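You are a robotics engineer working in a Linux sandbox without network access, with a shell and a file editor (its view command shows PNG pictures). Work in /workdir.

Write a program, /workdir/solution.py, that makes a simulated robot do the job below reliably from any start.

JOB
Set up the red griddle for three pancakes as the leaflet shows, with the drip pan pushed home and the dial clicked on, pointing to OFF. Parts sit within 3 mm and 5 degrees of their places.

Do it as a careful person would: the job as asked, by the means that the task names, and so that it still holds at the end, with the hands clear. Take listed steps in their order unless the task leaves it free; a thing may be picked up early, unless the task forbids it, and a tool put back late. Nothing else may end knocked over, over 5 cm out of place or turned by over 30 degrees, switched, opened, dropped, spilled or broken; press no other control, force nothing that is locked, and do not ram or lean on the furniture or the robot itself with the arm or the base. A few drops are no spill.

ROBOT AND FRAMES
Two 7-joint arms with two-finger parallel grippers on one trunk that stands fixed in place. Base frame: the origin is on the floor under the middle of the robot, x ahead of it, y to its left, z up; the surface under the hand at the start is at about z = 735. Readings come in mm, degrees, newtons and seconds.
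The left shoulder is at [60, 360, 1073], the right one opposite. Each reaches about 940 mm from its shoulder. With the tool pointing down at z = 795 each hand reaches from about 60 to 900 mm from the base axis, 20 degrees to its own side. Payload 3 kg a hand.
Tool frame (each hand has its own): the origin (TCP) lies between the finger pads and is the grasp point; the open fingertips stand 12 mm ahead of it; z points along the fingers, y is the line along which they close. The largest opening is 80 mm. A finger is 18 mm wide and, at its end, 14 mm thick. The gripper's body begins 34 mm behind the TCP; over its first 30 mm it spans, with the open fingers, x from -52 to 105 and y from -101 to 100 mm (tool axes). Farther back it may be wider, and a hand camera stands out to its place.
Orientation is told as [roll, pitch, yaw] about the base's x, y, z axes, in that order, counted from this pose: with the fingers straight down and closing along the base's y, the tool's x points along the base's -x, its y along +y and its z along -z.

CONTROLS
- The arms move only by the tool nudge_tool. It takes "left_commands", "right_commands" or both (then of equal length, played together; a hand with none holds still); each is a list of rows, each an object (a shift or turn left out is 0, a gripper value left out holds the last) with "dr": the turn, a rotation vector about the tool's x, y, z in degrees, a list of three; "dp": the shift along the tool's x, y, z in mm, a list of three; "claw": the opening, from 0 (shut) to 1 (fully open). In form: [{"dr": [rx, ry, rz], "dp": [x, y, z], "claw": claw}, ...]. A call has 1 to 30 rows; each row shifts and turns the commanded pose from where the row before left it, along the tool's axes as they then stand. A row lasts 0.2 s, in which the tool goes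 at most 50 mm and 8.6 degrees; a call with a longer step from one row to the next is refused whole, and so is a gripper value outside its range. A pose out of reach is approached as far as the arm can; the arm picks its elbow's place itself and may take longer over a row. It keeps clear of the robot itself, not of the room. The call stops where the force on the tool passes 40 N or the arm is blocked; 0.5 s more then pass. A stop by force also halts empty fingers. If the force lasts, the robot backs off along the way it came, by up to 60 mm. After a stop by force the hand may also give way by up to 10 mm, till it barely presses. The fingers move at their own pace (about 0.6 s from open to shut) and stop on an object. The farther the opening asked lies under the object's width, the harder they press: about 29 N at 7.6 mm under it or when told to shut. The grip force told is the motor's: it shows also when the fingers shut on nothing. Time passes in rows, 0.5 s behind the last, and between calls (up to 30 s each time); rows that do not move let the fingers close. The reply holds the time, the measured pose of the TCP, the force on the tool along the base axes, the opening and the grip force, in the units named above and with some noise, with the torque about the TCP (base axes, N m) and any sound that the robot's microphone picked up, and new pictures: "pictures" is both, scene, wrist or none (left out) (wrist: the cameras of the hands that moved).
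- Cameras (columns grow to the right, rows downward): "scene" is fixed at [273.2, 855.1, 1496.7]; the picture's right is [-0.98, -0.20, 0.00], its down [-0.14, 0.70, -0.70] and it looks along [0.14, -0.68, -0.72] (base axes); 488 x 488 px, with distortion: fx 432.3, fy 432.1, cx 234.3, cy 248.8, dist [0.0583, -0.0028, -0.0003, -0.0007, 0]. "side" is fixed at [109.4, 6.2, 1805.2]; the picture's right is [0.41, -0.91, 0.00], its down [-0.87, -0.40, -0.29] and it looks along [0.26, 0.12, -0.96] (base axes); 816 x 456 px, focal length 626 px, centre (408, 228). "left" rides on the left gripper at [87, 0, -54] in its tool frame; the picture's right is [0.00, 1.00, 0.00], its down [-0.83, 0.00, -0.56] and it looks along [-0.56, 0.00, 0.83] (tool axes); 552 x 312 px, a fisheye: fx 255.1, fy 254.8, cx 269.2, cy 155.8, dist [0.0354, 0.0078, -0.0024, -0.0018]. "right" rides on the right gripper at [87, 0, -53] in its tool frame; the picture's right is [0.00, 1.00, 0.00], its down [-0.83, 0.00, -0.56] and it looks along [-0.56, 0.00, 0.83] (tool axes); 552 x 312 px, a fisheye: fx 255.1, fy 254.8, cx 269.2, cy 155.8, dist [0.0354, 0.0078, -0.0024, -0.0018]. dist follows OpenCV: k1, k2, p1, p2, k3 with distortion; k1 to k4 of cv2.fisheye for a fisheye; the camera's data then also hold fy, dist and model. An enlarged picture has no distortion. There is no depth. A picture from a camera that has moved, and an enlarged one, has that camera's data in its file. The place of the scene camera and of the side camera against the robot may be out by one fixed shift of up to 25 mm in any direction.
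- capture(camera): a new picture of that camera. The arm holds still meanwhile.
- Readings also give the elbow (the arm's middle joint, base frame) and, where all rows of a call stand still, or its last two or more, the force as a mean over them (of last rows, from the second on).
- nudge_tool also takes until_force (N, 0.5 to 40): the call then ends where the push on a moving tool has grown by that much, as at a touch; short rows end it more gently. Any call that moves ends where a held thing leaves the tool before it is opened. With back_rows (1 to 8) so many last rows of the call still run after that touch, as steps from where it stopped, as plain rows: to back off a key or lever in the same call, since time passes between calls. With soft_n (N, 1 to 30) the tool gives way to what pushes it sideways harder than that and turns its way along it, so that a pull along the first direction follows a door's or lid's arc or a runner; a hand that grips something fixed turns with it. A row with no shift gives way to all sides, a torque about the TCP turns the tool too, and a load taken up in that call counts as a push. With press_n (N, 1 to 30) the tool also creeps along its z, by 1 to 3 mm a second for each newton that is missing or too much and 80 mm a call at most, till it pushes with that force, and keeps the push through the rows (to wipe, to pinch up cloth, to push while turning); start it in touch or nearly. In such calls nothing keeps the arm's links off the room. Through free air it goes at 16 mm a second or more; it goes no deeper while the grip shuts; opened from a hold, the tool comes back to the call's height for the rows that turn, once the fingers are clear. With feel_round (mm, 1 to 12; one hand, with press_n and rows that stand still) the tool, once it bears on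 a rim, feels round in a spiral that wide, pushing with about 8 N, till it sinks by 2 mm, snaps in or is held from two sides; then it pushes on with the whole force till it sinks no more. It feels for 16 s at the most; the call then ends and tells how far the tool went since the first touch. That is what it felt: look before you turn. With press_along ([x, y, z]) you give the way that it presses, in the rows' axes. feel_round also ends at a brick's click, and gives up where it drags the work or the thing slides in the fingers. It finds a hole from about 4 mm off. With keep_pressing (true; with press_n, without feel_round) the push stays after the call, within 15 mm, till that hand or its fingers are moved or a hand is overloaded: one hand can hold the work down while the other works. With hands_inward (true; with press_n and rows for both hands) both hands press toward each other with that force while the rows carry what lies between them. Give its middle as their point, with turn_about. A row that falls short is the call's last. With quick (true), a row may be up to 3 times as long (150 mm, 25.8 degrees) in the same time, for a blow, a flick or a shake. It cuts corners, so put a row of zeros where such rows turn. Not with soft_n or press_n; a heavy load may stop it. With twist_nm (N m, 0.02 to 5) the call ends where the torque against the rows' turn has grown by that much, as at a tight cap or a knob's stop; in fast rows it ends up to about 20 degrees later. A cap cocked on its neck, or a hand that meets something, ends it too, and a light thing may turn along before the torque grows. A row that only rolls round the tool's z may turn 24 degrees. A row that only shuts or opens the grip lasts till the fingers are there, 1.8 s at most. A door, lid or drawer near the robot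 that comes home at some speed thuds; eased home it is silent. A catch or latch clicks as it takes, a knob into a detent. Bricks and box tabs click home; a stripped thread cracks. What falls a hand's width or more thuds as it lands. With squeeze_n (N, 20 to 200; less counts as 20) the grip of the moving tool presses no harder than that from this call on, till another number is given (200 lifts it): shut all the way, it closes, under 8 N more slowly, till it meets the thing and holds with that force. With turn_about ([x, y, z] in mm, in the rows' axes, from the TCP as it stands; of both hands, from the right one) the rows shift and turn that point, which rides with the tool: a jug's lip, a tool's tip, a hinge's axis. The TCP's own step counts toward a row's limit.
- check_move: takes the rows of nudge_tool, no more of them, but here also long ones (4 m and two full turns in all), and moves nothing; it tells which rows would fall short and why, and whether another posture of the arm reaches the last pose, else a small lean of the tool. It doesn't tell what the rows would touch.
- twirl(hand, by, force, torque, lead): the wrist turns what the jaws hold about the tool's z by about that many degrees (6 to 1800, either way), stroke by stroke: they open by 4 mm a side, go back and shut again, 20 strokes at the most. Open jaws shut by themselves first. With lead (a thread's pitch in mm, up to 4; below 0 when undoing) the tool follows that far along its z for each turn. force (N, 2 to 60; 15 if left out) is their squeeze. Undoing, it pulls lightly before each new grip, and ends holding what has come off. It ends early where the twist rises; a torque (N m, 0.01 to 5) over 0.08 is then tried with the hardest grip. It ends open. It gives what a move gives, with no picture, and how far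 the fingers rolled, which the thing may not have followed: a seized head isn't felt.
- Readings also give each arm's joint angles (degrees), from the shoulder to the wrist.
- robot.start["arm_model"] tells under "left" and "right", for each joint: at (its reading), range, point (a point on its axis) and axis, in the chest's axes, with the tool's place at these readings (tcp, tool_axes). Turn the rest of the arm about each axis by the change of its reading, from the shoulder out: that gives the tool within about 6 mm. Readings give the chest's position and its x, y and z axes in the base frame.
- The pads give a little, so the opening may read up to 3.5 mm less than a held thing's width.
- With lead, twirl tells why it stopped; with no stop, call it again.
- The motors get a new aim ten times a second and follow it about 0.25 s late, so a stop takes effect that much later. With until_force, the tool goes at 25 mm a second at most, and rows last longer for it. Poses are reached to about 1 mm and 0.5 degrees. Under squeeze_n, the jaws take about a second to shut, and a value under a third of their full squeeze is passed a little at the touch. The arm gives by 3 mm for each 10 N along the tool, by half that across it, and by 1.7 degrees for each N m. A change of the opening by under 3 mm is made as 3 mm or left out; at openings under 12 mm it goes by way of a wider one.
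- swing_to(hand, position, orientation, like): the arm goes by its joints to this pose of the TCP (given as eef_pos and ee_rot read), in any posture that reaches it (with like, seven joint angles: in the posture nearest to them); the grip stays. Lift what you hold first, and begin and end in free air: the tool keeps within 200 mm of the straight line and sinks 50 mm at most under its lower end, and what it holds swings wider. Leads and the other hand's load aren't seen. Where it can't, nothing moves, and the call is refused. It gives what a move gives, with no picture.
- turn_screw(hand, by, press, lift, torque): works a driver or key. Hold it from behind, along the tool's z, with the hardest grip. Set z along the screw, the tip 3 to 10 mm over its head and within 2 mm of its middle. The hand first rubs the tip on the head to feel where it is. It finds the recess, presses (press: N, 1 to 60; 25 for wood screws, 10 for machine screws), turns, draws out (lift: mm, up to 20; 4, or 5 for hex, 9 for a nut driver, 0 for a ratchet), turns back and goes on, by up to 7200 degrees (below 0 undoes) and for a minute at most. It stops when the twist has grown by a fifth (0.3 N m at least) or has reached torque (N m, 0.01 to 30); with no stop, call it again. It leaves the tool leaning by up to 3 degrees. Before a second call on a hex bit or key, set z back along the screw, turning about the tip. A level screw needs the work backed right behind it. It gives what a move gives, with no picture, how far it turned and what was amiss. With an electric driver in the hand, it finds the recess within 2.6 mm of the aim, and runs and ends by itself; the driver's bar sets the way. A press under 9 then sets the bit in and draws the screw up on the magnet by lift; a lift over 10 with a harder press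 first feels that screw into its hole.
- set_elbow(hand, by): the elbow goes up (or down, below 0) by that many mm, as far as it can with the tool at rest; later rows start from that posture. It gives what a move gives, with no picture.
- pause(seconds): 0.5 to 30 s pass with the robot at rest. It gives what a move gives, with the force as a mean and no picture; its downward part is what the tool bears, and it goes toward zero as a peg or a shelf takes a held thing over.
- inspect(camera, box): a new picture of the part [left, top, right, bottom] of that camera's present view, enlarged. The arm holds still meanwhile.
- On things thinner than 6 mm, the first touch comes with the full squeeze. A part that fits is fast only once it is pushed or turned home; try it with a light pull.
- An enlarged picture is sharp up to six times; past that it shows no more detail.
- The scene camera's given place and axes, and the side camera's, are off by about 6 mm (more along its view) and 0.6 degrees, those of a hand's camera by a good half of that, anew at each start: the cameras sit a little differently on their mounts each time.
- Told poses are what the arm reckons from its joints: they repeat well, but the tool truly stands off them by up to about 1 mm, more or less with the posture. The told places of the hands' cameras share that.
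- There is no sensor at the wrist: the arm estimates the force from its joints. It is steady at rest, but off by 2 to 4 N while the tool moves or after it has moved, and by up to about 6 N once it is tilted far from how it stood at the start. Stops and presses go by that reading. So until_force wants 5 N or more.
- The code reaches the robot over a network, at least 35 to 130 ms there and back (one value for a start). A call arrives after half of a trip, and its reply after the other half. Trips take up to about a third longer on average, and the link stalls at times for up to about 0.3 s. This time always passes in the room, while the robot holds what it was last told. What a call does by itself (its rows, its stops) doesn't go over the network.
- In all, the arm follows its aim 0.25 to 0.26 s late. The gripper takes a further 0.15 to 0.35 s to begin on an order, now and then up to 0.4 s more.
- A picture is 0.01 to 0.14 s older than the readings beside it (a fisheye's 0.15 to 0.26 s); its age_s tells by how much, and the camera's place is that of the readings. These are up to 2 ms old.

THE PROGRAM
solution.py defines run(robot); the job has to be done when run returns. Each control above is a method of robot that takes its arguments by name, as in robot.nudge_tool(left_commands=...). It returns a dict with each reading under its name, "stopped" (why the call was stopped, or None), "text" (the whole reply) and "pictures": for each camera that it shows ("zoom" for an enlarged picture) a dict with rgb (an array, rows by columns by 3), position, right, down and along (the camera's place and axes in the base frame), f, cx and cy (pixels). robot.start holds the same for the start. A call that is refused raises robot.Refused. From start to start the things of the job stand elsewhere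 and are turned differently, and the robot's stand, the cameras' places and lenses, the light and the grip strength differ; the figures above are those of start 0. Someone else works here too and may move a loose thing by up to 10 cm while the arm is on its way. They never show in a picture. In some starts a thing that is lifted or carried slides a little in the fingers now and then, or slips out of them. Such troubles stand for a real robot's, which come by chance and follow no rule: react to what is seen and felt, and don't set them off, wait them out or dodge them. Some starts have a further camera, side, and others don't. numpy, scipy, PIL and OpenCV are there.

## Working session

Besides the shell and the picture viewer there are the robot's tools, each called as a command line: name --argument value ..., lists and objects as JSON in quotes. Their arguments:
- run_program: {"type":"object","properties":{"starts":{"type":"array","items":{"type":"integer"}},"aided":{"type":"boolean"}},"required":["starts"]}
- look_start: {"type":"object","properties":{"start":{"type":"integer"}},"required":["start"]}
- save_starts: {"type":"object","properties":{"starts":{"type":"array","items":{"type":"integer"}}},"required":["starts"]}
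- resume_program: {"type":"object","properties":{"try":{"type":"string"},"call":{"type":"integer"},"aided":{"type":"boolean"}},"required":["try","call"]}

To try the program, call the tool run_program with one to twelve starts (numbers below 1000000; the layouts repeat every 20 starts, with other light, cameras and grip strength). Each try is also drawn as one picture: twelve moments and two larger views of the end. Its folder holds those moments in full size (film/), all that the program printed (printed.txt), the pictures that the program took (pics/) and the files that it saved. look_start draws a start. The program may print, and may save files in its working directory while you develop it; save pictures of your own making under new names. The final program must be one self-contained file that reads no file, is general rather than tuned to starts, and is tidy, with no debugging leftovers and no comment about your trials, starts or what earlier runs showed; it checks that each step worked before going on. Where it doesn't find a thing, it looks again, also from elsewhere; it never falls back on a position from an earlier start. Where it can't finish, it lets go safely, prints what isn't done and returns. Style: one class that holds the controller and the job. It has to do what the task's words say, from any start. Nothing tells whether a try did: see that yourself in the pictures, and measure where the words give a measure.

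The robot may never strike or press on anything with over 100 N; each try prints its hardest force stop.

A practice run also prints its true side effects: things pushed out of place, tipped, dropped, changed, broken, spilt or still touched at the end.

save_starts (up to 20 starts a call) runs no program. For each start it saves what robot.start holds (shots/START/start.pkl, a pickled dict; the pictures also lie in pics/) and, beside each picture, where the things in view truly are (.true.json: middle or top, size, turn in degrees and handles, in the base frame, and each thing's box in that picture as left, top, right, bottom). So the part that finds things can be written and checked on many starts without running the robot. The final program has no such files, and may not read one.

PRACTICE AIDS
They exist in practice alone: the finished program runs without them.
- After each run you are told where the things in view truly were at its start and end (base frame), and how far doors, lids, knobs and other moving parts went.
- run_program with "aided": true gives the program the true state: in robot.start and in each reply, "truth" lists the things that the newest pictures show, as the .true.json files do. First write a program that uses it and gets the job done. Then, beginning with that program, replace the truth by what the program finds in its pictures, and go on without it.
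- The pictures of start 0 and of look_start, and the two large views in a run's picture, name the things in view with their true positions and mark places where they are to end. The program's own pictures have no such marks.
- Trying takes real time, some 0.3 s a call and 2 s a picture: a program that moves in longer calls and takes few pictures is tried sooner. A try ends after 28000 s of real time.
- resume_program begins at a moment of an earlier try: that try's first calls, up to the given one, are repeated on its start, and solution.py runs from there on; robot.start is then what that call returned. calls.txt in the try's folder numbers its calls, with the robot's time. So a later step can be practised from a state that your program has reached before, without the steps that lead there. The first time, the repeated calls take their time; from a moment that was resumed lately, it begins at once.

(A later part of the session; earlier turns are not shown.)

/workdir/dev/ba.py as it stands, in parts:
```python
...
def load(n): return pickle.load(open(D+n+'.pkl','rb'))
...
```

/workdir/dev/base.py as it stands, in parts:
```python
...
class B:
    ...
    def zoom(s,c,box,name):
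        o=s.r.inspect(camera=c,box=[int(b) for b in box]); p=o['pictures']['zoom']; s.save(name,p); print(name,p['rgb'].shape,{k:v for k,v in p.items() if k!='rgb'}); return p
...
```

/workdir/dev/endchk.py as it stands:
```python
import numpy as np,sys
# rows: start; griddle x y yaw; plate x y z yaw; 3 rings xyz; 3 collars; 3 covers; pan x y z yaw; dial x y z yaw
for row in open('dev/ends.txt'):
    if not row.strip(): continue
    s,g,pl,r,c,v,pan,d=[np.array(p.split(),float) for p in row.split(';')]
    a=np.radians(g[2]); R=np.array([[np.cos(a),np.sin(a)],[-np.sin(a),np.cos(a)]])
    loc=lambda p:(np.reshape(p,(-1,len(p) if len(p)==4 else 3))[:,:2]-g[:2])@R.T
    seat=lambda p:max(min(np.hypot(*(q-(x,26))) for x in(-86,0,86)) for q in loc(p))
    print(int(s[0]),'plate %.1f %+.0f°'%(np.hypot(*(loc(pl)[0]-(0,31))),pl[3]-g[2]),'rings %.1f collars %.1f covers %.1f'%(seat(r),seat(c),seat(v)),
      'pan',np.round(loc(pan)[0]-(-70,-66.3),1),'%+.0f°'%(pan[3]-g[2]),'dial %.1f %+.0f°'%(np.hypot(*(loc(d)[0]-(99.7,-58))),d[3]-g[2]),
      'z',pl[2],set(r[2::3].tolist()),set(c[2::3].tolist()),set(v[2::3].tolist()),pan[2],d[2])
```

resume_program --try "040_start107" --call 264

```text
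start 107: the program ran to its end; ended at 436 s after 0 calls; force stops 0; side effects: griddle dial is still touched; picture: runs/043_start107/film.png
truly, at the start (base frame, mm): red griddle middle [504.0, 282.0, 765.0], turned -95.0 degrees; griddle plate middle [489.0, 676.0, 758.0], turned 0.0 degrees; pancake ring middle [332.0, 475.0, 763.0], turned 113.0 degrees; paper collar middle [337.0, -29.0, 769.0], turned -90.0 degrees; steam cover middle [333.0, -129.0, 788.0], turned -90.0 degrees; pancake ring middle [448.0, 557.0, 763.0], turned -93.0 degrees; paper collar middle [445.0, -32.0, 769.0], turned -90.0 degrees; steam cover middle [445.0, -129.0, 788.0], turned -90.0 degrees; pancake ring middle [591.0, 550.0, 763.0], turned 5.0 degrees; paper collar middle [553.0, -29.0, 769.0], turned -90.0 degrees; steam cover middle [568.0, -189.0, 786.0], turned 26.0 degrees; drip pan middle [388.0, 53.0, 754.0], turned -90.0 degrees; heat dial middle [321.0, 151.0, 744.0], turned 70.0 degrees; white prep board middle [445.0, -43.0, 739.0], turned -90.0 degrees; leaflet middle [745.0, 320.0, 868.0], turned -92.0 degrees; white prep board middle [445.0, 593.0, 739.0], turned -90.0 degrees
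truly, at the end (base frame, mm): red griddle middle [504.0, 282.0, 765.0], turned -95.0 degrees; griddle plate middle [536.0, 278.0, 796.0], turned -95.0 degrees; pancake ring middle [539.0, 364.0, 806.0], turned 138.0 degrees; paper collar middle [523.0, 193.0, 812.0], turned -49.0 degrees; steam cover middle [531.0, 279.0, 831.0], turned -95.0 degrees; pancake ring middle [531.0, 278.0, 806.0], turned -69.0 degrees; paper collar middle [531.0, 279.0, 812.0], turned -49.0 degrees; steam cover middle [538.0, 366.0, 831.0], turned -95.0 degrees; pancake ring middle [523.0, 193.0, 806.0], turned 0.0 degrees; paper collar middle [538.0, 363.0, 812.0], turned -95.0 degrees; steam cover middle [523.0, 194.0, 831.0], turned 66.0 degrees; drip pan middle [444.0, 357.0, 756.0], turned -95.0 degrees; heat dial middle [438.0, 188.0, 793.0], turned -96.0 degrees; white prep board middle [445.0, -43.0, 739.0], turned -90.0 degrees; leaflet middle [745.0, 320.0, 868.0], turned -92.0 degrees; white prep board middle [445.0, 593.0, 739.0], turned -90.0 degrees
None
['t: 436.2', 'right_eef_pos: [438.9, 187.7, 801.5]', 'right_contact_force: [-7.5, -11.8, 23.1]']
```

```bash
cd /workdir && cp dev/final_c.py solution.py && md5sum solution.py
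```

```text
3b4562726d71d11776540532da86c55f  solution.py
```

run_program --starts '[104,105,106,108,109,110]'

```text
start 104: the program ran to its end; ended at 616 s after 336 calls; force stops 0; side effects: none; picture: runs/044_start104/film.png
truly, at the start (base frame, mm): red griddle middle [562.0, 135.0, 765.0], turned -90.0 degrees; griddle plate middle [599.0, 583.0, 757.0], turned -172.0 degrees; pancake ring middle [404.0, 386.0, 763.0], turned 125.0 degrees; paper collar middle [390.0, -174.0, 769.0], turned -89.0 degrees; steam cover middle [324.0, -269.0, 787.0], turned 28.0 degrees; pancake ring middle [401.0, 285.0, 759.0], turned -122.0 degrees; paper collar middle [498.0, -175.0, 769.0], turned -89.0 degrees; steam cover middle [456.0, -277.0, 788.0], turned -20.0 degrees; pancake ring middle [523.0, 365.0, 763.0], turned 50.0 degrees; paper collar middle [606.0, -170.0, 769.0], turned -89.0 degrees; steam cover middle [612.0, -269.0, 788.0], turned -89.0 degrees; drip pan middle [375.0, -38.0, 752.0], turned -163.0 degrees; heat dial middle [584.0, -94.0, 752.0], turned -19.0 degrees; beater whisk middle [735.0, -411.0, 819.0], turned -90.0 degrees; leaflet middle [824.0, 191.0, 868.0], turned -89.0 degrees; white prep board middle [498.0, -186.0, 739.0], turned -89.0 degrees
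truly, at the end (base frame, mm): red griddle middle [562.0, 135.0, 765.0], turned -90.0 degrees; griddle plate middle [592.0, 136.0, 796.0], turned -90.0 degrees; pancake ring middle [587.0, 222.0, 806.0], turned 169.0 degrees; paper collar middle [585.0, 49.0, 812.0], turned -85.0 degrees; steam cover middle [587.0, 222.0, 831.0], turned 27.0 degrees; pancake ring middle [587.0, 136.0, 806.0], turned -92.0 degrees; paper collar middle [587.0, 222.0, 812.0], turned -90.0 degrees; steam cover middle [586.0, 49.0, 831.0], turned -18.0 degrees; pancake ring middle [586.0, 49.0, 806.0], turned 48.0 degrees; paper collar middle [587.0, 135.0, 812.0], turned -39.0 degrees; steam cover middle [588.0, 136.0, 831.0], turned -87.0 degrees; drip pan middle [495.0, 205.0, 756.0], turned -90.0 degrees; heat dial middle [503.0, 35.0, 792.0], turned -90.0 degrees; beater jar middle [635.0, -595.0, 791.0], turned -90.0 degrees; pump collar middle [610.0, 714.0, 744.0], turned -90.0 degrees; brass pinion middle [603.0, -705.0, 743.0], turned -90.0 degrees
The pan slipped out of the fingers.
The pan slipped out of the fingers.
The griddle is set up.

start 105: the program ran to its end; ended at 480 s after 261 calls; force stops 0; side effects: none; picture: runs/044_start105/film.png
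truly, at the start (base frame, mm): red griddle middle [556.0, 232.0, 765.0], turned -91.0 degrees; griddle plate middle [438.0, 656.0, 758.0], turned 21.0 degrees; pancake ring middle [398.0, 367.0, 755.0], turned -68.0 degrees; paper collar middle [388.0, -74.0, 769.0], turned -91.0 degrees; steam cover middle [382.0, -174.0, 788.0], turned -91.0 degrees; pancake ring middle [403.0, 477.0, 763.0], turned -78.0 degrees; paper collar middle [476.0, -96.0, 769.0], turned -2.0 degrees; steam cover middle [487.0, -197.0, 788.0], turned -26.0 degrees; pancake ring middle [600.0, 475.0, 763.0], turned -90.0 degrees; paper collar middle [620.0, -92.0, 769.0], turned 88.0 degrees; steam cover middle [608.0, -186.0, 788.0], turned 10.0 degrees; drip pan middle [401.0, 51.0, 753.0], turned 2.0 degrees; heat dial middle [478.0, 23.0, 752.0], turned -124.0 degrees; beater whisk middle [735.0, -311.0, 819.0], turned -90.0 degrees; whisk rack middle [735.0, -345.0, 800.0], turned -90.0 degrees; beater whisk middle [735.0, -379.0, 819.0], turned -90.0 degrees
truly, at the end (base frame, mm): red griddle middle [556.0, 232.0, 765.0], turned -91.0 degrees; griddle plate middle [587.0, 232.0, 796.0], turned -91.0 degrees; pancake ring middle [584.0, 319.0, 806.0], turned -23.0 degrees; paper collar middle [582.0, 233.0, 812.0], turned -46.0 degrees; steam cover middle [581.0, 232.0, 831.0], turned -92.0 degrees; pancake ring middle [582.0, 232.0, 806.0], turned -36.0 degrees; paper collar middle [585.0, 319.0, 812.0], turned -2.0 degrees; steam cover middle [585.0, 317.0, 831.0], turned -30.0 degrees; pancake ring middle [579.0, 146.0, 806.0], turned -91.0 degrees; paper collar middle [579.0, 145.0, 812.0], turned 129.0 degrees; steam cover middle [580.0, 146.0, 831.0], turned 24.0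 degrees; drip pan middle [492.0, 304.0, 756.0], turned -91.0 degrees; heat dial middle [495.0, 133.0, 792.0], turned -91.0 degrees; thumb nut middle [603.0, -722.0, 743.0], turned -90.0 degrees; brass pinion middle [603.0, -661.0, 743.0], turned -90.0 degrees; thumb nut middle [603.0, -784.0, 743.0], turned -90.0 degrees
The griddle is set up.

start 106: the program ran to its end; ended at 1228 s after 847 calls; force stops 0; side effects: griddle cover0 is still touched; picture: runs/044_start106/film.png
truly, at the start (base frame, mm): red griddle middle [491.0, 170.0, 765.0], turned -88.0 degrees; griddle plate middle [502.0, 569.0, 758.0], turned 178.0 degrees; pancake ring middle [325.0, 354.0, 762.0], turned 79.0 degrees; paper collar middle [358.0, -130.0, 769.0], turned -157.0 degrees; steam cover middle [316.0, -278.0, 786.0], turned 102.0 degrees; pancake ring middle [449.0, 427.0, 763.0], turned 20.0 degrees; paper collar middle [472.0, -134.0, 769.0], turned -176.0 degrees; steam cover middle [449.0, -222.0, 788.0], turned -90.0 degrees; pancake ring middle [562.0, 390.0, 763.0], turned -62.0 degrees; paper collar middle [606.0, -96.0, 769.0], turned -62.0 degrees; steam cover middle [587.0, -203.0, 788.0], turned -113.0 degrees; drip pan middle [331.0, -15.0, 754.0], turned -160.0 degrees; heat dial middle [410.0, -32.0, 752.0], turned -83.0 degrees; leaflet middle [744.0, 243.0, 868.0], turned -88.0 degrees; white prep board middle [449.0, -136.0, 739.0], turned -90.0 degrees; beater whisk middle [685.0, -361.0, 819.0], turned -90.0 degrees
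truly, at the end (base frame, mm): red griddle middle [491.0, 170.0, 765.0], turned -88.0 degrees; griddle plate middle [521.0, 170.0, 796.0], turned -88.0 degrees; pancake ring middle [514.0, 256.0, 806.0], turned 127.0 degrees; paper collar middle [516.0, 169.0, 812.0], turned 161.0 degrees; steam cover middle [200.0, -344.0, 741.0], turned 135.0 degrees; pancake ring middle [516.0, 170.0, 806.0], turned -8.0 degrees; paper collar middle [519.0, 84.0, 812.0], turned 97.0 degrees; steam cover middle [515.0, 256.0, 831.0], turned -88.0 degrees; pancake ring middle [519.0, 84.0, 806.0], turned -110.0 degrees; paper collar middle [515.0, 256.0, 812.0], turned -60.0 degrees; steam cover middle [517.0, 170.0, 831.0], turned -97.0 degrees; drip pan middle [331.0, -15.0, 754.0], turned -160.0 degrees; heat dial middle [410.0, -32.0, 752.0], turned -83.0 degrees; brass pinion middle [553.0, -711.0, 743.0], turned -90.0 degrees; brass pinion middle [553.0, -655.0, 743.0], turned -90.0 degrees; pump collar middle [560.0, 764.0, 744.0], turned -90.0 degrees
The cover slipped out of the fingers.
Stopped: the cover could not be put in its place. Not in place: cover, pan, dial.

start 108: the program ran to its end; ended at 492 s after 276 calls; force stops 0; side effects: none; picture: runs/044_start108/film.png
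truly, at the start (base frame, mm): red griddle middle [508.0, 224.0, 765.0], turned -90.0 degrees; griddle plate middle [445.0, 655.0, 758.0], turned -94.0 degrees; pancake ring middle [341.0, 389.0, 760.0], turned 114.0 degrees; paper collar middle [321.0, -57.0, 769.0], turned -127.0 degrees; steam cover middle [333.0, -179.0, 788.0], turned -90.0 degrees; pancake ring middle [467.0, 441.0, 763.0], turned 43.0 degrees; paper collar middle [529.0, 18.0, 769.0], turned -96.0 degrees; steam cover middle [439.0, -162.0, 788.0], turned 12.0 degrees; pancake ring middle [579.0, 517.0, 763.0], turned -12.0 degrees; paper collar middle [553.0, -79.0, 769.0], turned -90.0 degrees; steam cover middle [557.0, -179.0, 788.0], turned -90.0 degrees; drip pan middle [326.0, 109.0, 746.0], turned -34.0 degrees; heat dial middle [442.0, -8.0, 752.0], turned 174.0 degrees; beater whisk middle [685.0, -311.0, 819.0], turned -90.0 degrees; whisk rack middle [685.0, -345.0, 800.0], turned -90.0 degrees; beater whisk middle [685.0, -379.0, 819.0], turned -90.0 degrees
truly, at the end (base frame, mm): red griddle middle [508.0, 224.0, 765.0], turned -90.0 degrees; griddle plate middle [539.0, 223.0, 796.0], turned -90.0 degrees; pancake ring middle [534.0, 309.0, 806.0], turned 158.0 degrees; paper collar middle [534.0, 136.0, 812.0], turned -98.0 degrees; steam cover middle [533.0, 137.0, 831.0], turned -84.0 degrees; pancake ring middle [534.0, 223.0, 806.0], turned 113.0 degrees; paper collar middle [534.0, 223.0, 812.0], turned -54.0 degrees; steam cover middle [534.0, 223.0, 831.0], turned 12.0 degrees; pancake ring middle [533.0, 137.0, 806.0], turned -12.0 degrees; paper collar middle [535.0, 309.0, 812.0], turned -89.0 degrees; steam cover middle [534.0, 309.0, 831.0], turned -89.0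 degrees; drip pan middle [442.0, 294.0, 756.0], turned -90.0 degrees; heat dial middle [449.0, 124.0, 792.0], turned -90.0 degrees; thumb nut middle [553.0, -722.0, 743.0], turned -90.0 degrees; brass pinion middle [553.0, -661.0, 743.0], turned -90.0 degrees; thumb nut middle [553.0, -784.0, 743.0], turned -90.0 degrees
The griddle is set up.

start 109: the program ran to its end; ended at 532 s after 291 calls; force stops 0; side effects: none; picture: runs/044_start109/film.png
truly, at the start (base frame, mm): red griddle middle [529.0, 163.0, 765.0], turned -90.0 degrees; griddle plate middle [430.0, 583.0, 758.0], turned -3.0 degrees; pancake ring middle [365.0, 297.0, 755.0], turned 39.0 degrees; paper collar middle [363.0, -119.0, 769.0], turned -27.0 degrees; steam cover middle [313.0, -234.0, 788.0], turned -68.0 degrees; pancake ring middle [467.0, 454.0, 763.0], turned 92.0 degrees; paper collar middle [443.0, -130.0, 769.0], turned -91.0 degrees; steam cover middle [441.0, -227.0, 788.0], turned -91.0 degrees; pancake ring middle [550.0, 425.0, 763.0], turned -90.0 degrees; paper collar middle [620.0, -125.0, 767.0], turned -23.0 degrees; steam cover middle [570.0, -239.0, 788.0], turned 44.0 degrees; drip pan middle [325.0, 51.0, 746.0], turned -158.0 degrees; heat dial middle [404.0, -49.0, 752.0], turned -102.0 degrees; leaflet middle [771.0, 252.0, 868.0], turned -81.0 degrees; white prep board middle [442.0, -141.0, 739.0], turned -91.0 degrees; beater whisk middle [685.0, -361.0, 819.0], turned -90.0 degrees
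truly, at the end (base frame, mm): red griddle middle [529.0, 163.0, 765.0], turned -90.0 degrees; griddle plate middle [560.0, 163.0, 796.0], turned -90.0 degrees; pancake ring middle [555.0, 248.0, 806.0], turned 84.0 degrees; paper collar middle [555.0, 75.0, 812.0], turned -24.0 degrees; steam cover middle [556.0, 77.0, 831.0], turned -67.0 degrees; pancake ring middle [556.0, 162.0, 806.0], turned 62.0 degrees; paper collar middle [555.0, 248.0, 812.0], turned -89.0 degrees; steam cover middle [554.0, 249.0, 831.0], turned -91.0 degrees; pancake ring middle [555.0, 76.0, 806.0], turned -91.0 degrees; paper collar middle [556.0, 162.0, 812.0], turned 24.0 degrees; steam cover middle [556.0, 162.0, 831.0], turned 44.0 degrees; drip pan middle [462.0, 233.0, 755.0], turned -89.0 degrees; heat dial middle [470.0, 63.0, 792.0], turned -90.0 degrees; brass pinion middle [553.0, -711.0, 743.0], turned -90.0 degrees; brass pinion middle [553.0, -655.0, 743.0], turned -90.0 degrees; pump collar middle [560.0, 764.0, 744.0], turned -90.0 degrees
The griddle is set up.

start 110: the program ran to its end; ended at 559 s after 316 calls; force stops 0; side effects: none; picture: runs/044_start110/film.png
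truly, at the start (base frame, mm): red griddle middle [587.0, 123.0, 765.0], turned -95.0 degrees; griddle plate middle [553.0, 555.0, 758.0], turned -164.0 degrees; pancake ring middle [423.0, 321.0, 763.0], turned 133.0 degrees; paper collar middle [532.0, -101.0, 769.0], turned 78.0 degrees; steam cover middle [398.0, -308.0, 786.0], turned 18.0 degrees; pancake ring middle [545.0, 371.0, 763.0], turned -90.0 degrees; paper collar middle [551.0, -176.0, 769.0], turned -90.0 degrees; steam cover middle [551.0, -273.0, 788.0], turned -90.0 degrees; pancake ring middle [648.0, 340.0, 763.0], turned 94.0 degrees; paper collar middle [697.0, -157.0, 769.0], turned -32.0 degrees; steam cover middle [653.0, -330.0, 786.0], turned 83.0 degrees; drip pan middle [432.0, -83.0, 754.0], turned -180.0 degrees; heat dial middle [621.0, -91.0, 752.0], turned -65.0 degrees; leaflet middle [850.0, 255.0, 868.0], turned -92.0 degrees; white prep board middle [551.0, -187.0, 739.0], turned -90.0 degrees; white prep board middle [545.0, 443.0, 739.0], turned -90.0 degrees
truly, at the end (base frame, mm): red griddle middle [590.0, 122.0, 765.0], turned -95.0 degrees; griddle plate middle [620.0, 120.0, 796.0], turned -95.0 degrees; pancake ring middle [623.0, 206.0, 806.0], turned 173.0 degrees; paper collar middle [623.0, 206.0, 812.0], turned 75.0 degrees; steam cover middle [607.0, 35.0, 831.0], turned 19.0 degrees; pancake ring middle [607.0, 35.0, 806.0], turned -95.0 degrees; paper collar middle [607.0, 35.0, 812.0], turned -50.0 degrees; steam cover middle [623.0, 206.0, 831.0], turned 130.0 degrees; pancake ring middle [615.0, 121.0, 806.0], turned 75.0 degrees; paper collar middle [615.0, 120.0, 812.0], turned 7.0 degrees; steam cover middle [615.0, 120.0, 831.0], turned 124.0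 degrees; drip pan middle [530.0, 198.0, 755.0], turned -95.0 degrees; heat dial middle [524.0, 27.0, 792.0], turned -95.0 degrees; pump collar middle [660.0, 714.0, 744.0], turned -90.0 degrees; beater jar middle [685.0, -595.0, 791.0], turned -90.0 degrees; brass pinion middle [653.0, -705.0, 743.0], turned -90.0 degrees
The griddle is set up.
```

```bash
cd /workdir && cat >> dev/ends.txt <<'E'
104;562 135 -90;592 136 796 -90;587 222 806 587 136 806 586 49 806;585 49 812 587 222 812 587 135 812;587 222 831 586 49 831 588 136 831;495 205 756 -90;503 35 792 -90
105;556 232 -91;587 232 796 -91;584 319 806 582 232 806 579 146 806;582 233 812 585 319 812 579 145 812;581 232 831 585 317 831 580 146 831;492 304 756 -91;495 133 792 -91
108;508 224 -90;539 223 796 -90;534 309 806 534 223 806 533 137 806;534 136 812 534 223 812 535 309 812;533 137 831 534 223 831 534 309 831;442 294 756 -90;449 124 792 -90
109;529 163 -90;560 163 796 -90;555 248 806 556 162 806 555 76 806;555 75 812 555 248 812 556 162 812;556 77 831 554 249 831 556 162 831;462 233 755 -89;470 63 792 -90
110;590 122 -95;620 120 796 -95;623 206 806 607 35 806 615 121 806;623 206 812 607 35 812 615 120 812;607 35 831 623 206 831 615 120 831;530 198 755 -95;524 27 792 -95
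E
python3 dev/endchk.py | tail -5; ls runs/044_start106/film; ls runs/044_start106/pics | wc -l
```

```text
104 plate 1.4 +0° rings 2.0 collars 3.0 covers 2.0 pan [ 0.  -0.7] +0° dial 1.0 +0° z 796.0 {806.0} {812.0} {831.0} 756.0 792.0
105 plate 0.5 +0° rings 1.6 collars 2.1 covers 1.6 pan [-0.9  1.1] +0° dial 1.3 +0° z 796.0 {806.0} {812.0} {831.0} 756.0 792.0
108 plate 1.0 +0° rings 1.4 collars 2.0 covers 1.4 pan [0.  0.3] +0° dial 1.0 +0° z 796.0 {806.0} {812.0} {831.0} 756.0 792.0
109 plate 0.0 +0° rings 1.4 collars 2.0 covers 1.4 pan [ 0.  -0.7] +1° dial 1.0 +0° z 796.0 {806.0} {812.0} {831.0} 755.0 792.0
110 plate 1.1 +0° rings 1.7 collars 1.7 covers 1.7 pan [-0.5 -0.1] +0° dial 0.9 +0° z 796.0 {806.0} {812.0} {831.0} 755.0 792.0
00_0s.png
01_37s.png
02_90s.png
03_142s.png
04_208s.png
05_294s.png
06_405s.png
07_571s.png
08_749s.png
09_925s.png
10_1080s.png
11_1228s.png
788
```

View /workdir/runs/044_start106/film.png

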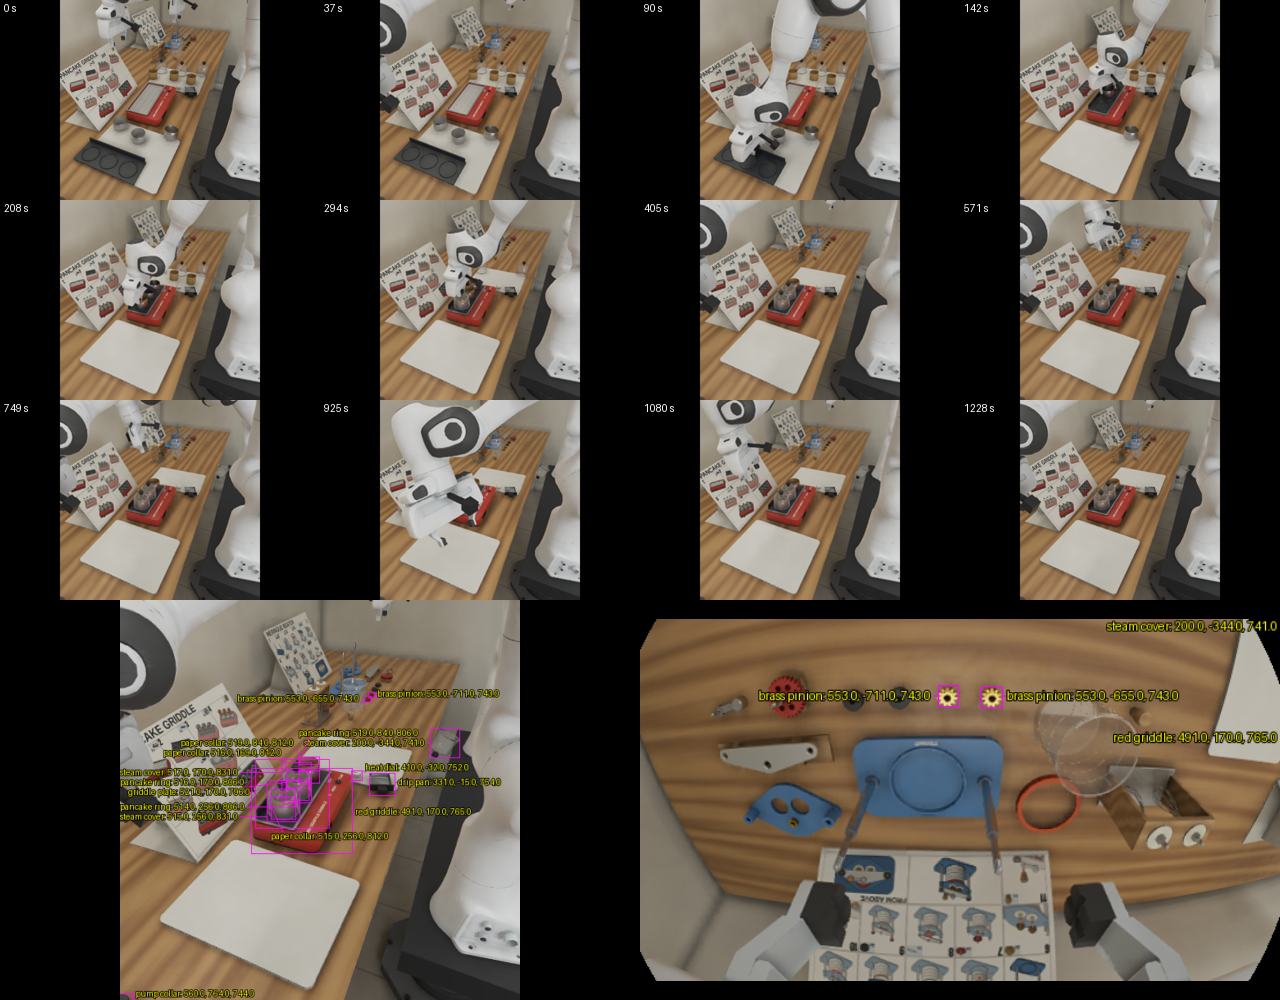

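```bash
cd /workdir && sed -n 186,225p runs/044_start106/calls.txt | awk '{printf "%s:%s:%s  ", $1,$2,substr($4,1,3)}'; echo; python3 - <<'E'
import glob,json,cv2,numpy as np
calls=[l.split() for l in open('runs/044_start106/calls.txt')]
ins=[c for c in calls if c[3]=='inspect']
F=sorted(glob.glob('runs/044_start106/pics/*zoom.png'),key=lambda f:int(f.split('/')[-1].split('_')[0]))
print(len(ins),len(F))
T=[]
for c,f in zip(ins,F):
    if 186<=int(c[0])<=222:
        d=json.load(open(f[:-4]+'.json')); print(c[0],c[1],f.split('/')[-1],d['position'])
        im=cv2.resize(cv2.imread(f),(400,400)); cv2.putText(im,c[0],(5,25),0,0.8,(0,255,255),2); T.append(im)
T=T[:12]
while len(T)%4: T.append(np.zeros_like(T[0]))
cv2.imwrite('/tmp/m106.png',np.vstack([np.hstack(T[i:i+4]) for i in range(0,len(T),4)]))
E
```

```text
186:316.8:nud  187:316.9:ins  188:316.9:ins  189:318.2:nud  190:324.2:nud  191:324.2:ins  192:326.2:nud  193:327.8:nud  194:327.8:ins  195:333.3:nud  196:333.3:che  197:339.5:nud  198:339.6:ins  199:341.4:nud  200:341.4:ins  201:343.9:nud  202:346.1:nud  203:347.9:nud  204:349.5:nud  205:351.0:nud  206:355.2:nud  207:355.2:ins  208:358.2:nud  209:358.2:ins  210:360.8:nud  211:363.7:nud  212:363.8:ins  213:370.2:nud  214:370.2:ins  215:372.0:nud  216:372.0:ins  217:374.0:nud  218:374.1:ins  219:376.2:nud  220:376.3:ins  221:378.2:nud  222:378.3:ins  223:380.1:nud  224:380.1:ins  225:382.3:nud  
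390 390
187 316.9 220_zoom.png [428.6, 171.0, 984.4]
188 316.9 221_zoom.png [428.6, 170.9, 984.4]
191 324.2 224_zoom.png [430.5, 168.5, 923.7]
194 327.8 228_zoom.png [430.1, 168.5, 978.5]
198 339.6 232_zoom.png [220.2, -304.5, 1015.9]
200 341.4 234_zoom.png [224.8, -290.3, 914.8]
207 355.2 242_zoom.png [353.2, -142.5, 1073.5]
209 358.2 244_zoom.png [209.8, -93.2, 1028.2]
212 363.8 249_zoom.png [175.9, -249.8, 1130.2]
214 370.2 251_zoom.png [497.8, 190.2, 1118.6]
216 372.0 253_zoom.png [427.0, 177.7, 1130.6]
218 374.1 255_zoom.png [296.0, 176.3, 1129.3]
220 376.3 257_zoom.png [292.3, 334.1, 1130.4]
222 378.3 259_zoom.png [422.0, 337.5, 1130.6]
```

View /tmp/m106.png

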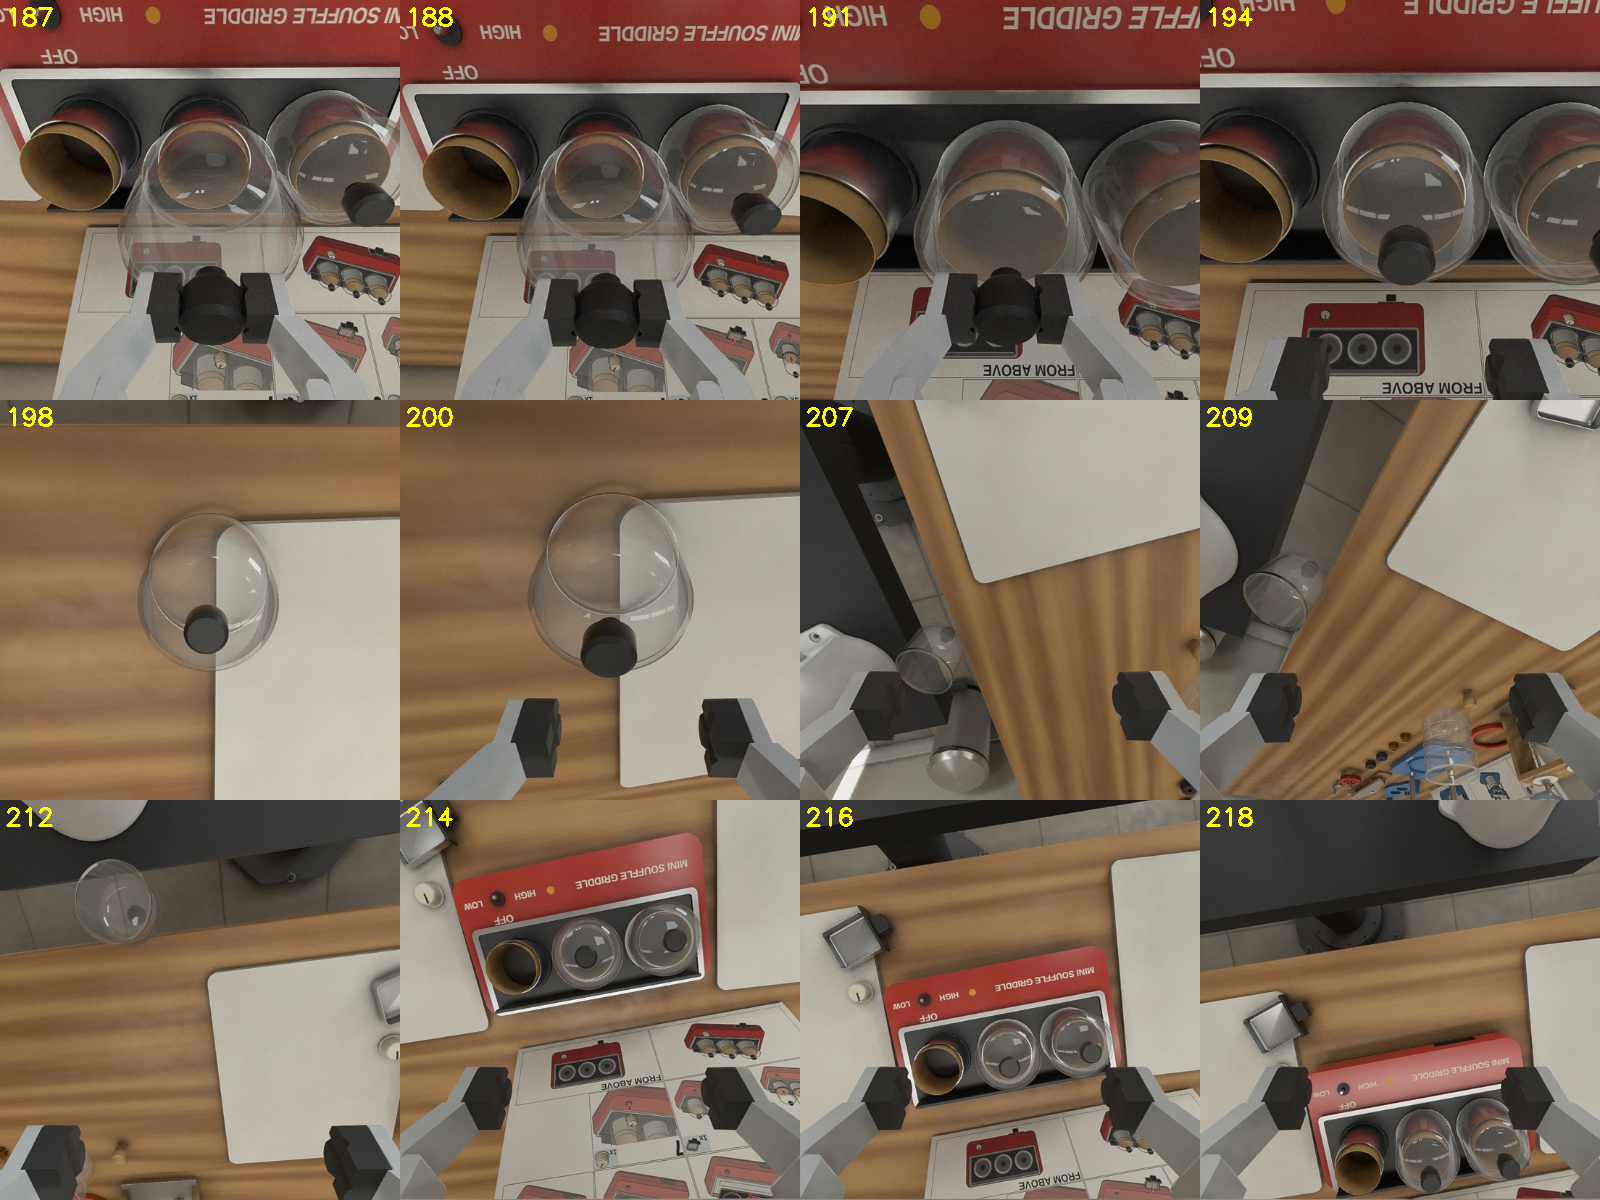

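```bash
cd /workdir && cat > dev/endpics.py <<'E'
import glob,cv2,sys,numpy as np
T=[]
for r in sorted(sum((glob.glob(f'/workdir/runs/{a}_*') for a in sys.argv[1:]),[])):
    F=sorted(glob.glob(r+'/pics/*zoom.png'),key=lambda f:int(f.split('/')[-1].split('_')[0]))
    im=cv2.resize(cv2.imread(F[-2]),(440,440),interpolation=cv2.INTER_AREA); cv2.putText(im,r.split('start')[1],(5,25),0,0.8,(0,255,255),2); T.append(im)
while len(T)%4: T.append(np.zeros_like(T[0]))
cv2.imwrite('/tmp/ends.png',np.vstack([np.hstack(T[i:i+4]) for i in range(0,len(T),4)]))
E
python3 dev/endpics.py 040 044
```

```text
(no output)
```

View /tmp/ends.png

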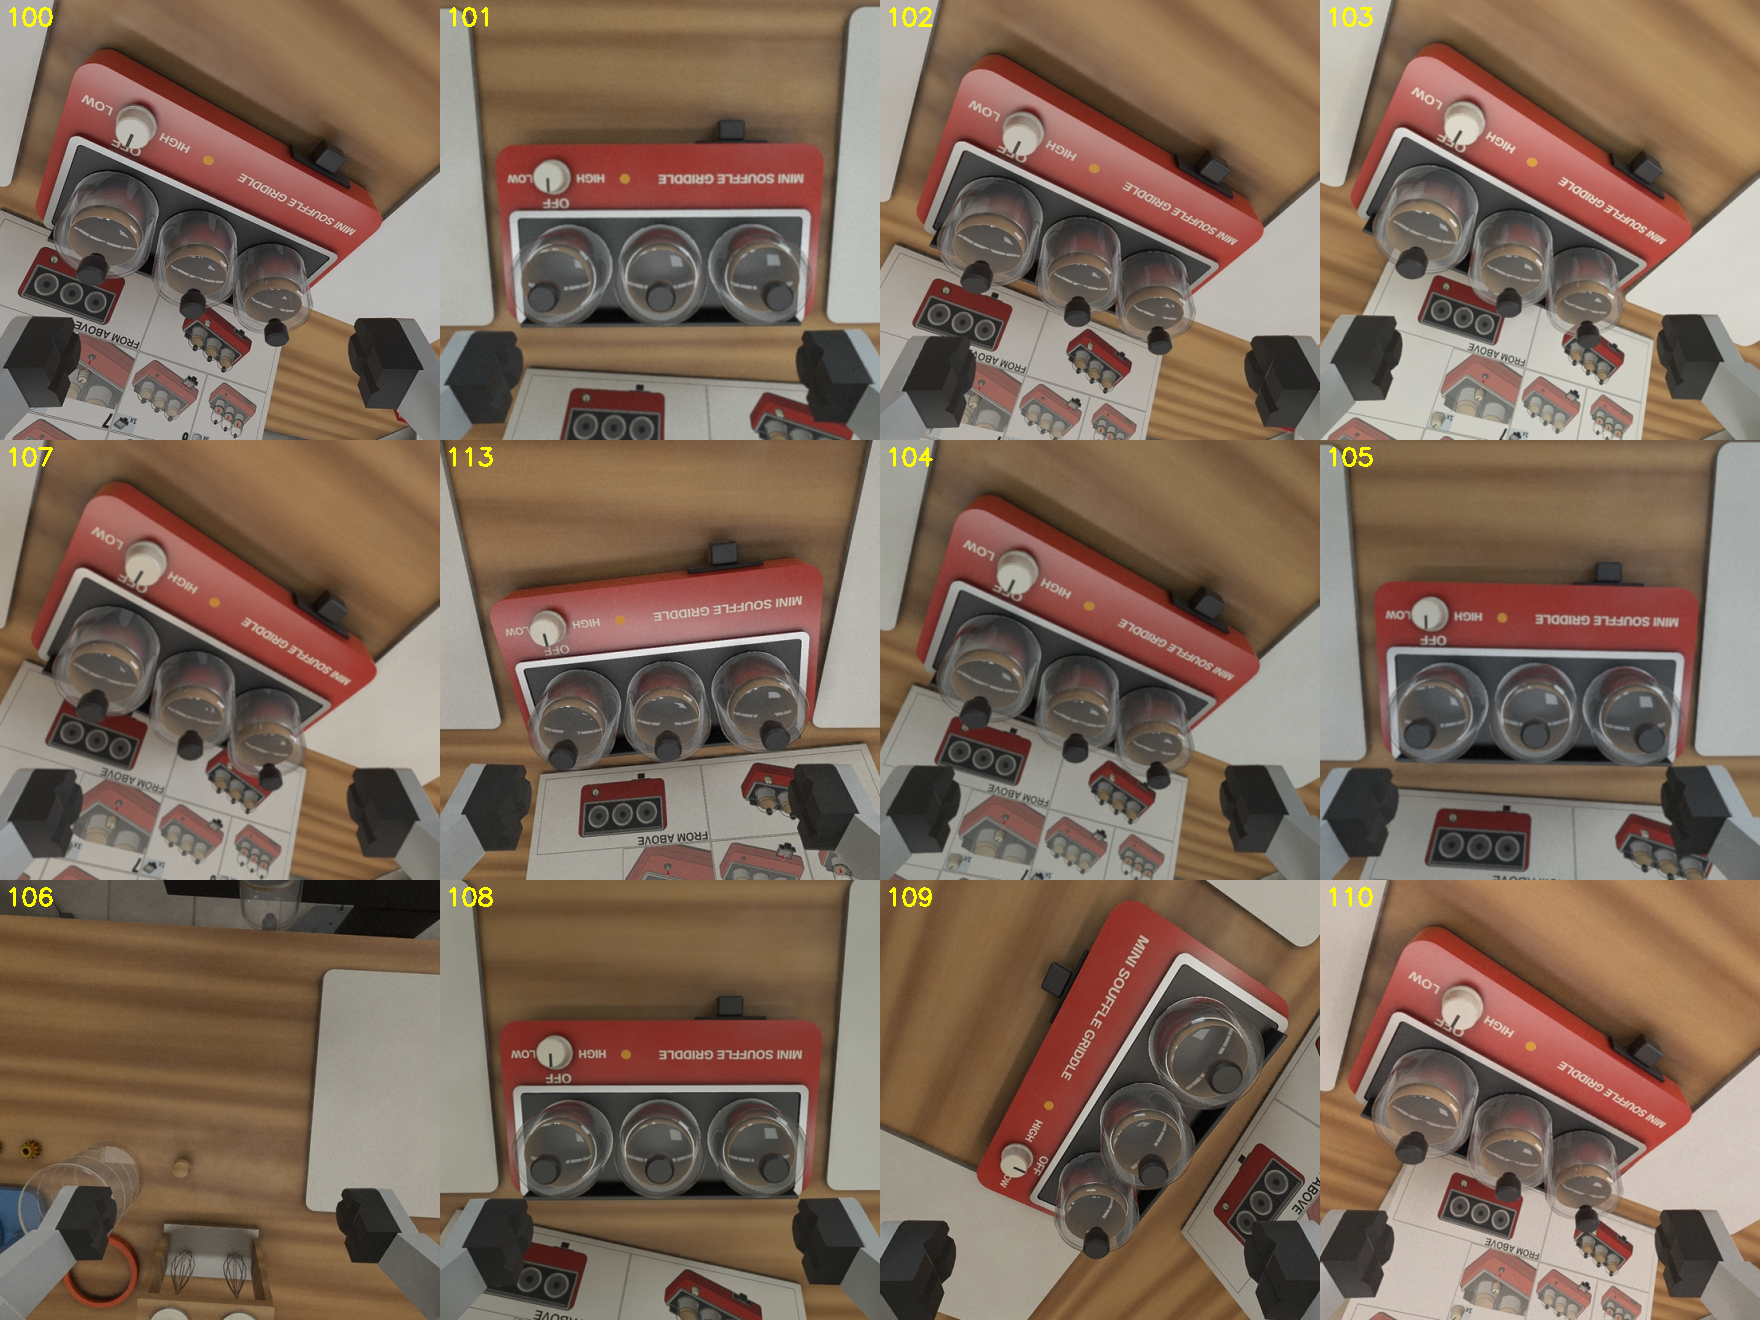

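run_program --starts '[111,112,114,115]'

```text
start 111: the program ran to its end; ended at 513 s after 283 calls; force stops 0; side effects: none; picture: runs/045_start111/film.png
truly, at the start (base frame, mm): red griddle middle [500.0, 175.0, 765.0], turned -90.0 degrees; griddle plate middle [489.0, 595.0, 758.0], turned -167.0 degrees; pancake ring middle [352.0, 369.0, 763.0], turned -69.0 degrees; paper collar middle [337.0, -129.0, 769.0], turned -90.0 degrees; steam cover middle [305.0, -234.0, 788.0], turned 172.0 degrees; pancake ring middle [445.0, 421.0, 763.0], turned -90.0 degrees; paper collar middle [495.0, -154.0, 769.0], turned -52.0 degrees; steam cover middle [432.0, -263.0, 788.0], turned -160.0 degrees; pancake ring middle [555.0, 440.0, 763.0], turned 13.0 degrees; paper collar middle [592.0, -58.0, 769.0], turned -5.0 degrees; steam cover middle [600.0, -190.0, 788.0], turned 26.0 degrees; drip pan middle [388.0, -47.0, 754.0], turned -90.0 degrees; heat dial middle [525.0, -24.0, 752.0], turned 71.0 degrees; beater whisk middle [685.0, -361.0, 819.0], turned -90.0 degrees; whisk rack middle [685.0, -395.0, 800.0], turned -90.0 degrees; beater whisk middle [685.0, -429.0, 819.0], turned -90.0 degrees
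truly, at the end (base frame, mm): red griddle middle [500.0, 175.0, 765.0], turned -90.0 degrees; griddle plate middle [531.0, 175.0, 796.0], turned -90.0 degrees; pancake ring middle [526.0, 261.0, 806.0], turned -23.0 degrees; paper collar middle [524.0, 89.0, 812.0], turned -107.0 degrees; steam cover middle [527.0, 89.0, 831.0], turned 170.0 degrees; pancake ring middle [526.0, 175.0, 806.0], turned -134.0 degrees; paper collar middle [525.0, 174.0, 812.0], turned -95.0 degrees; steam cover middle [526.0, 260.0, 831.0], turned -160.0 degrees; pancake ring middle [525.0, 89.0, 806.0], turned 13.0 degrees; paper collar middle [526.0, 261.0, 812.0], turned -4.0 degrees; steam cover middle [526.0, 174.0, 831.0], turned 38.0 degrees; drip pan middle [434.0, 245.0, 756.0], turned -90.0 degrees; heat dial middle [442.0, 75.0, 792.0], turned -90.0 degrees; brass pinion middle [553.0, -711.0, 743.0], turned -90.0 degrees; brass pinion middle [553.0, -655.0, 743.0], turned -90.0 degrees; pump collar middle [560.0, 764.0, 744.0], turned -90.0 degrees
The griddle is set up.

start 112: the program ran to its end; ended at 471 s after 273 calls; force stops 0; side effects: none; picture: runs/045_start112/film.png
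truly, at the start (base frame, mm): red griddle middle [513.0, 170.0, 765.0], turned -89.0 degrees; griddle plate middle [505.0, 585.0, 758.0], turned 178.0 degrees; pancake ring middle [323.0, 297.0, 755.0], turned -58.0 degrees; paper collar middle [362.0, 55.0, 761.0], turned -46.0 degrees; steam cover middle [270.0, -164.0, 787.0], turned 86.0 degrees; pancake ring middle [443.0, 419.0, 763.0], turned -91.0 degrees; paper collar middle [445.0, -132.0, 769.0], turned -90.0 degrees; steam cover middle [449.0, -269.0, 788.0], turned -3.0 degrees; pancake ring middle [576.0, 441.0, 763.0], turned 66.0 degrees; paper collar middle [588.0, -49.0, 769.0], turned -97.0 degrees; steam cover middle [572.0, -282.0, 786.0], turned -79.0 degrees; drip pan middle [388.0, -47.0, 754.0], turned -90.0 degrees; heat dial middle [521.0, -90.0, 752.0], turned -10.0 degrees; leaflet middle [768.0, 263.0, 868.0], turned -83.0 degrees; beater whisk middle [685.0, -361.0, 819.0], turned -90.0 degrees; white prep board middle [445.0, -143.0, 739.0], turned -90.0 degrees
truly, at the end (base frame, mm): red griddle middle [513.0, 170.0, 765.0], turned -89.0 degrees; griddle plate middle [544.0, 171.0, 796.0], turned -89.0 degrees; pancake ring middle [538.0, 257.0, 806.0], turned -72.0 degrees; paper collar middle [539.0, 84.0, 812.0], turned -46.0 degrees; steam cover middle [537.0, 256.0, 831.0], turned 87.0 degrees; pancake ring middle [538.0, 171.0, 806.0], turned -134.0 degrees; paper collar middle [539.0, 171.0, 812.0], turned -132.0 degrees; steam cover middle [540.0, 86.0, 831.0], turned -7.0 degrees; pancake ring middle [540.0, 85.0, 806.0], turned 68.0 degrees; paper collar middle [538.0, 256.0, 812.0], turned -81.0 degrees; steam cover middle [539.0, 172.0, 831.0], turned -48.0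 degrees; drip pan middle [445.0, 238.0, 756.0], turned -89.0 degrees; heat dial middle [457.0, 68.0, 792.0], turned -89.0 degrees; pump collar middle [560.0, 764.0, 744.0], turned -90.0 degrees; brass pinion middle [553.0, -711.0, 743.0], turned -90.0 degrees; brass pinion middle [553.0, -655.0, 743.0], turned -90.0 degrees
The griddle is set up.

start 114: the program ran to its end; ended at 474 s after 292 calls; force stops 0; side effects: none; picture: runs/045_start114/film.png
truly, at the start (base frame, mm): red griddle middle [507.0, 173.0, 765.0], turned -87.0 degrees; griddle plate middle [537.0, 577.0, 758.0], turned -15.0 degrees; pancake ring middle [333.0, 395.0, 763.0], turned 176.0 degrees; paper collar middle [343.0, -124.0, 769.0], turned -92.0 degrees; steam cover middle [303.0, -281.0, 785.0], turned 172.0 degrees; pancake ring middle [429.0, 415.0, 763.0], turned 161.0 degrees; paper collar middle [451.0, -130.0, 769.0], turned -92.0 degrees; steam cover middle [448.0, -227.0, 788.0], turned -92.0 degrees; pancake ring middle [543.0, 431.0, 763.0], turned -87.0 degrees; paper collar middle [559.0, -130.0, 769.0], turned -92.0 degrees; steam cover middle [560.0, -230.0, 788.0], turned -92.0 degrees; drip pan middle [396.0, -44.0, 754.0], turned -92.0 degrees; heat dial middle [523.0, -47.0, 752.0], turned -67.0 degrees; white prep board middle [451.0, -141.0, 739.0], turned -92.0 degrees; beater whisk middle [685.0, -361.0, 819.0], turned -90.0 degrees; wooden crank knob middle [560.0, -440.0, 753.0], turned -90.0 degrees
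truly, at the end (base frame, mm): red griddle middle [507.0, 173.0, 765.0], turned -87.0 degrees; griddle plate middle [537.0, 174.0, 796.0], turned -86.0 degrees; pancake ring middle [526.0, 260.0, 806.0], turned 138.0 degrees; paper collar middle [537.0, 87.0, 812.0], turned -92.0 degrees; steam cover middle [538.0, 88.0, 831.0], turned -38.0 degrees; pancake ring middle [532.0, 175.0, 806.0], turned 120.0 degrees; paper collar middle [531.0, 175.0, 812.0], turned -130.0 degrees; steam cover middle [527.0, 260.0, 831.0], turned -88.0 degrees; pancake ring middle [538.0, 88.0, 806.0], turned -84.0 degrees; paper collar middle [526.0, 260.0, 812.0], turned -87.0 degrees; steam cover middle [532.0, 175.0, 831.0], turned -88.0 degrees; drip pan middle [435.0, 239.0, 756.0], turned -87.0 degrees; heat dial middle [454.0, 70.0, 792.0], turned -87.0 degrees; brass pinion middle [553.0, -711.0, 743.0], turned -90.0 degrees; brass pinion middle [553.0, -655.0, 743.0], turned -90.0 degrees; thumb nut middle [553.0, -772.0, 743.0], turned -90.0 degrees
The griddle is set up.

start 115: the program ran to its end; ended at 443 s after 261 calls; force stops 0; side effects: none; picture: runs/045_start115/film.png
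truly, at the start (base frame, mm): red griddle middle [568.0, 234.0, 765.0], turned -85.0 degrees; griddle plate middle [495.0, 605.0, 758.0], turned 0.0 degrees; pancake ring middle [373.0, 440.0, 763.0], turned 19.0 degrees; paper collar middle [418.0, -86.0, 769.0], turned -72.0 degrees; steam cover middle [395.0, -232.0, 787.0], turned 175.0 degrees; pancake ring middle [494.0, 491.0, 763.0], turned -45.0 degrees; paper collar middle [410.0, 110.0, 761.0], turned -24.0 degrees; steam cover middle [495.0, -179.0, 788.0], turned -90.0 degrees; pancake ring middle [600.0, 475.0, 763.0], turned -90.0 degrees; paper collar middle [655.0, -37.0, 769.0], turned -147.0 degrees; steam cover middle [659.0, -195.0, 786.0], turned -149.0 degrees; drip pan middle [438.0, 3.0, 754.0], turned -90.0 degrees; heat dial middle [561.0, -73.0, 752.0], turned 41.0 degrees; white prep board middle [495.0, -93.0, 739.0], turned -90.0 degrees; beater whisk middle [735.0, -311.0, 819.0], turned -90.0 degrees; whisk rack middle [735.0, -345.0, 800.0], turned -90.0 degrees
truly, at the end (base frame, mm): red griddle middle [568.0, 234.0, 765.0], turned -85.0 degrees; griddle plate middle [599.0, 236.0, 796.0], turned -85.0 degrees; pancake ring middle [587.0, 322.0, 806.0], turned -21.0 degrees; paper collar middle [601.0, 149.0, 812.0], turned -70.0 degrees; steam cover middle [594.0, 237.0, 831.0], turned 180.0 degrees; pancake ring middle [600.0, 150.0, 806.0], turned -39.0 degrees; paper collar middle [594.0, 235.0, 812.0], turned -48.0 degrees; steam cover middle [586.0, 321.0, 831.0], turned -85.0 degrees; pancake ring middle [593.0, 236.0, 806.0], turned -100.0 degrees; paper collar middle [587.0, 322.0, 812.0], turned -139.0 degrees; steam cover middle [601.0, 151.0, 831.0], turned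 -115.0 degrees; drip pan middle [496.0, 298.0, 756.0], turned -86.0 degrees; heat dial middle [518.0, 130.0, 792.0], turned -85.0 degrees; thumb nut middle [603.0, -722.0, 743.0], turned -90.0 degrees; brass pinion middle [603.0, -661.0, 743.0], turned -90.0 degrees; thumb nut middle [603.0, -784.0, 743.0], turned -90.0 degrees
The griddle is set up.
```

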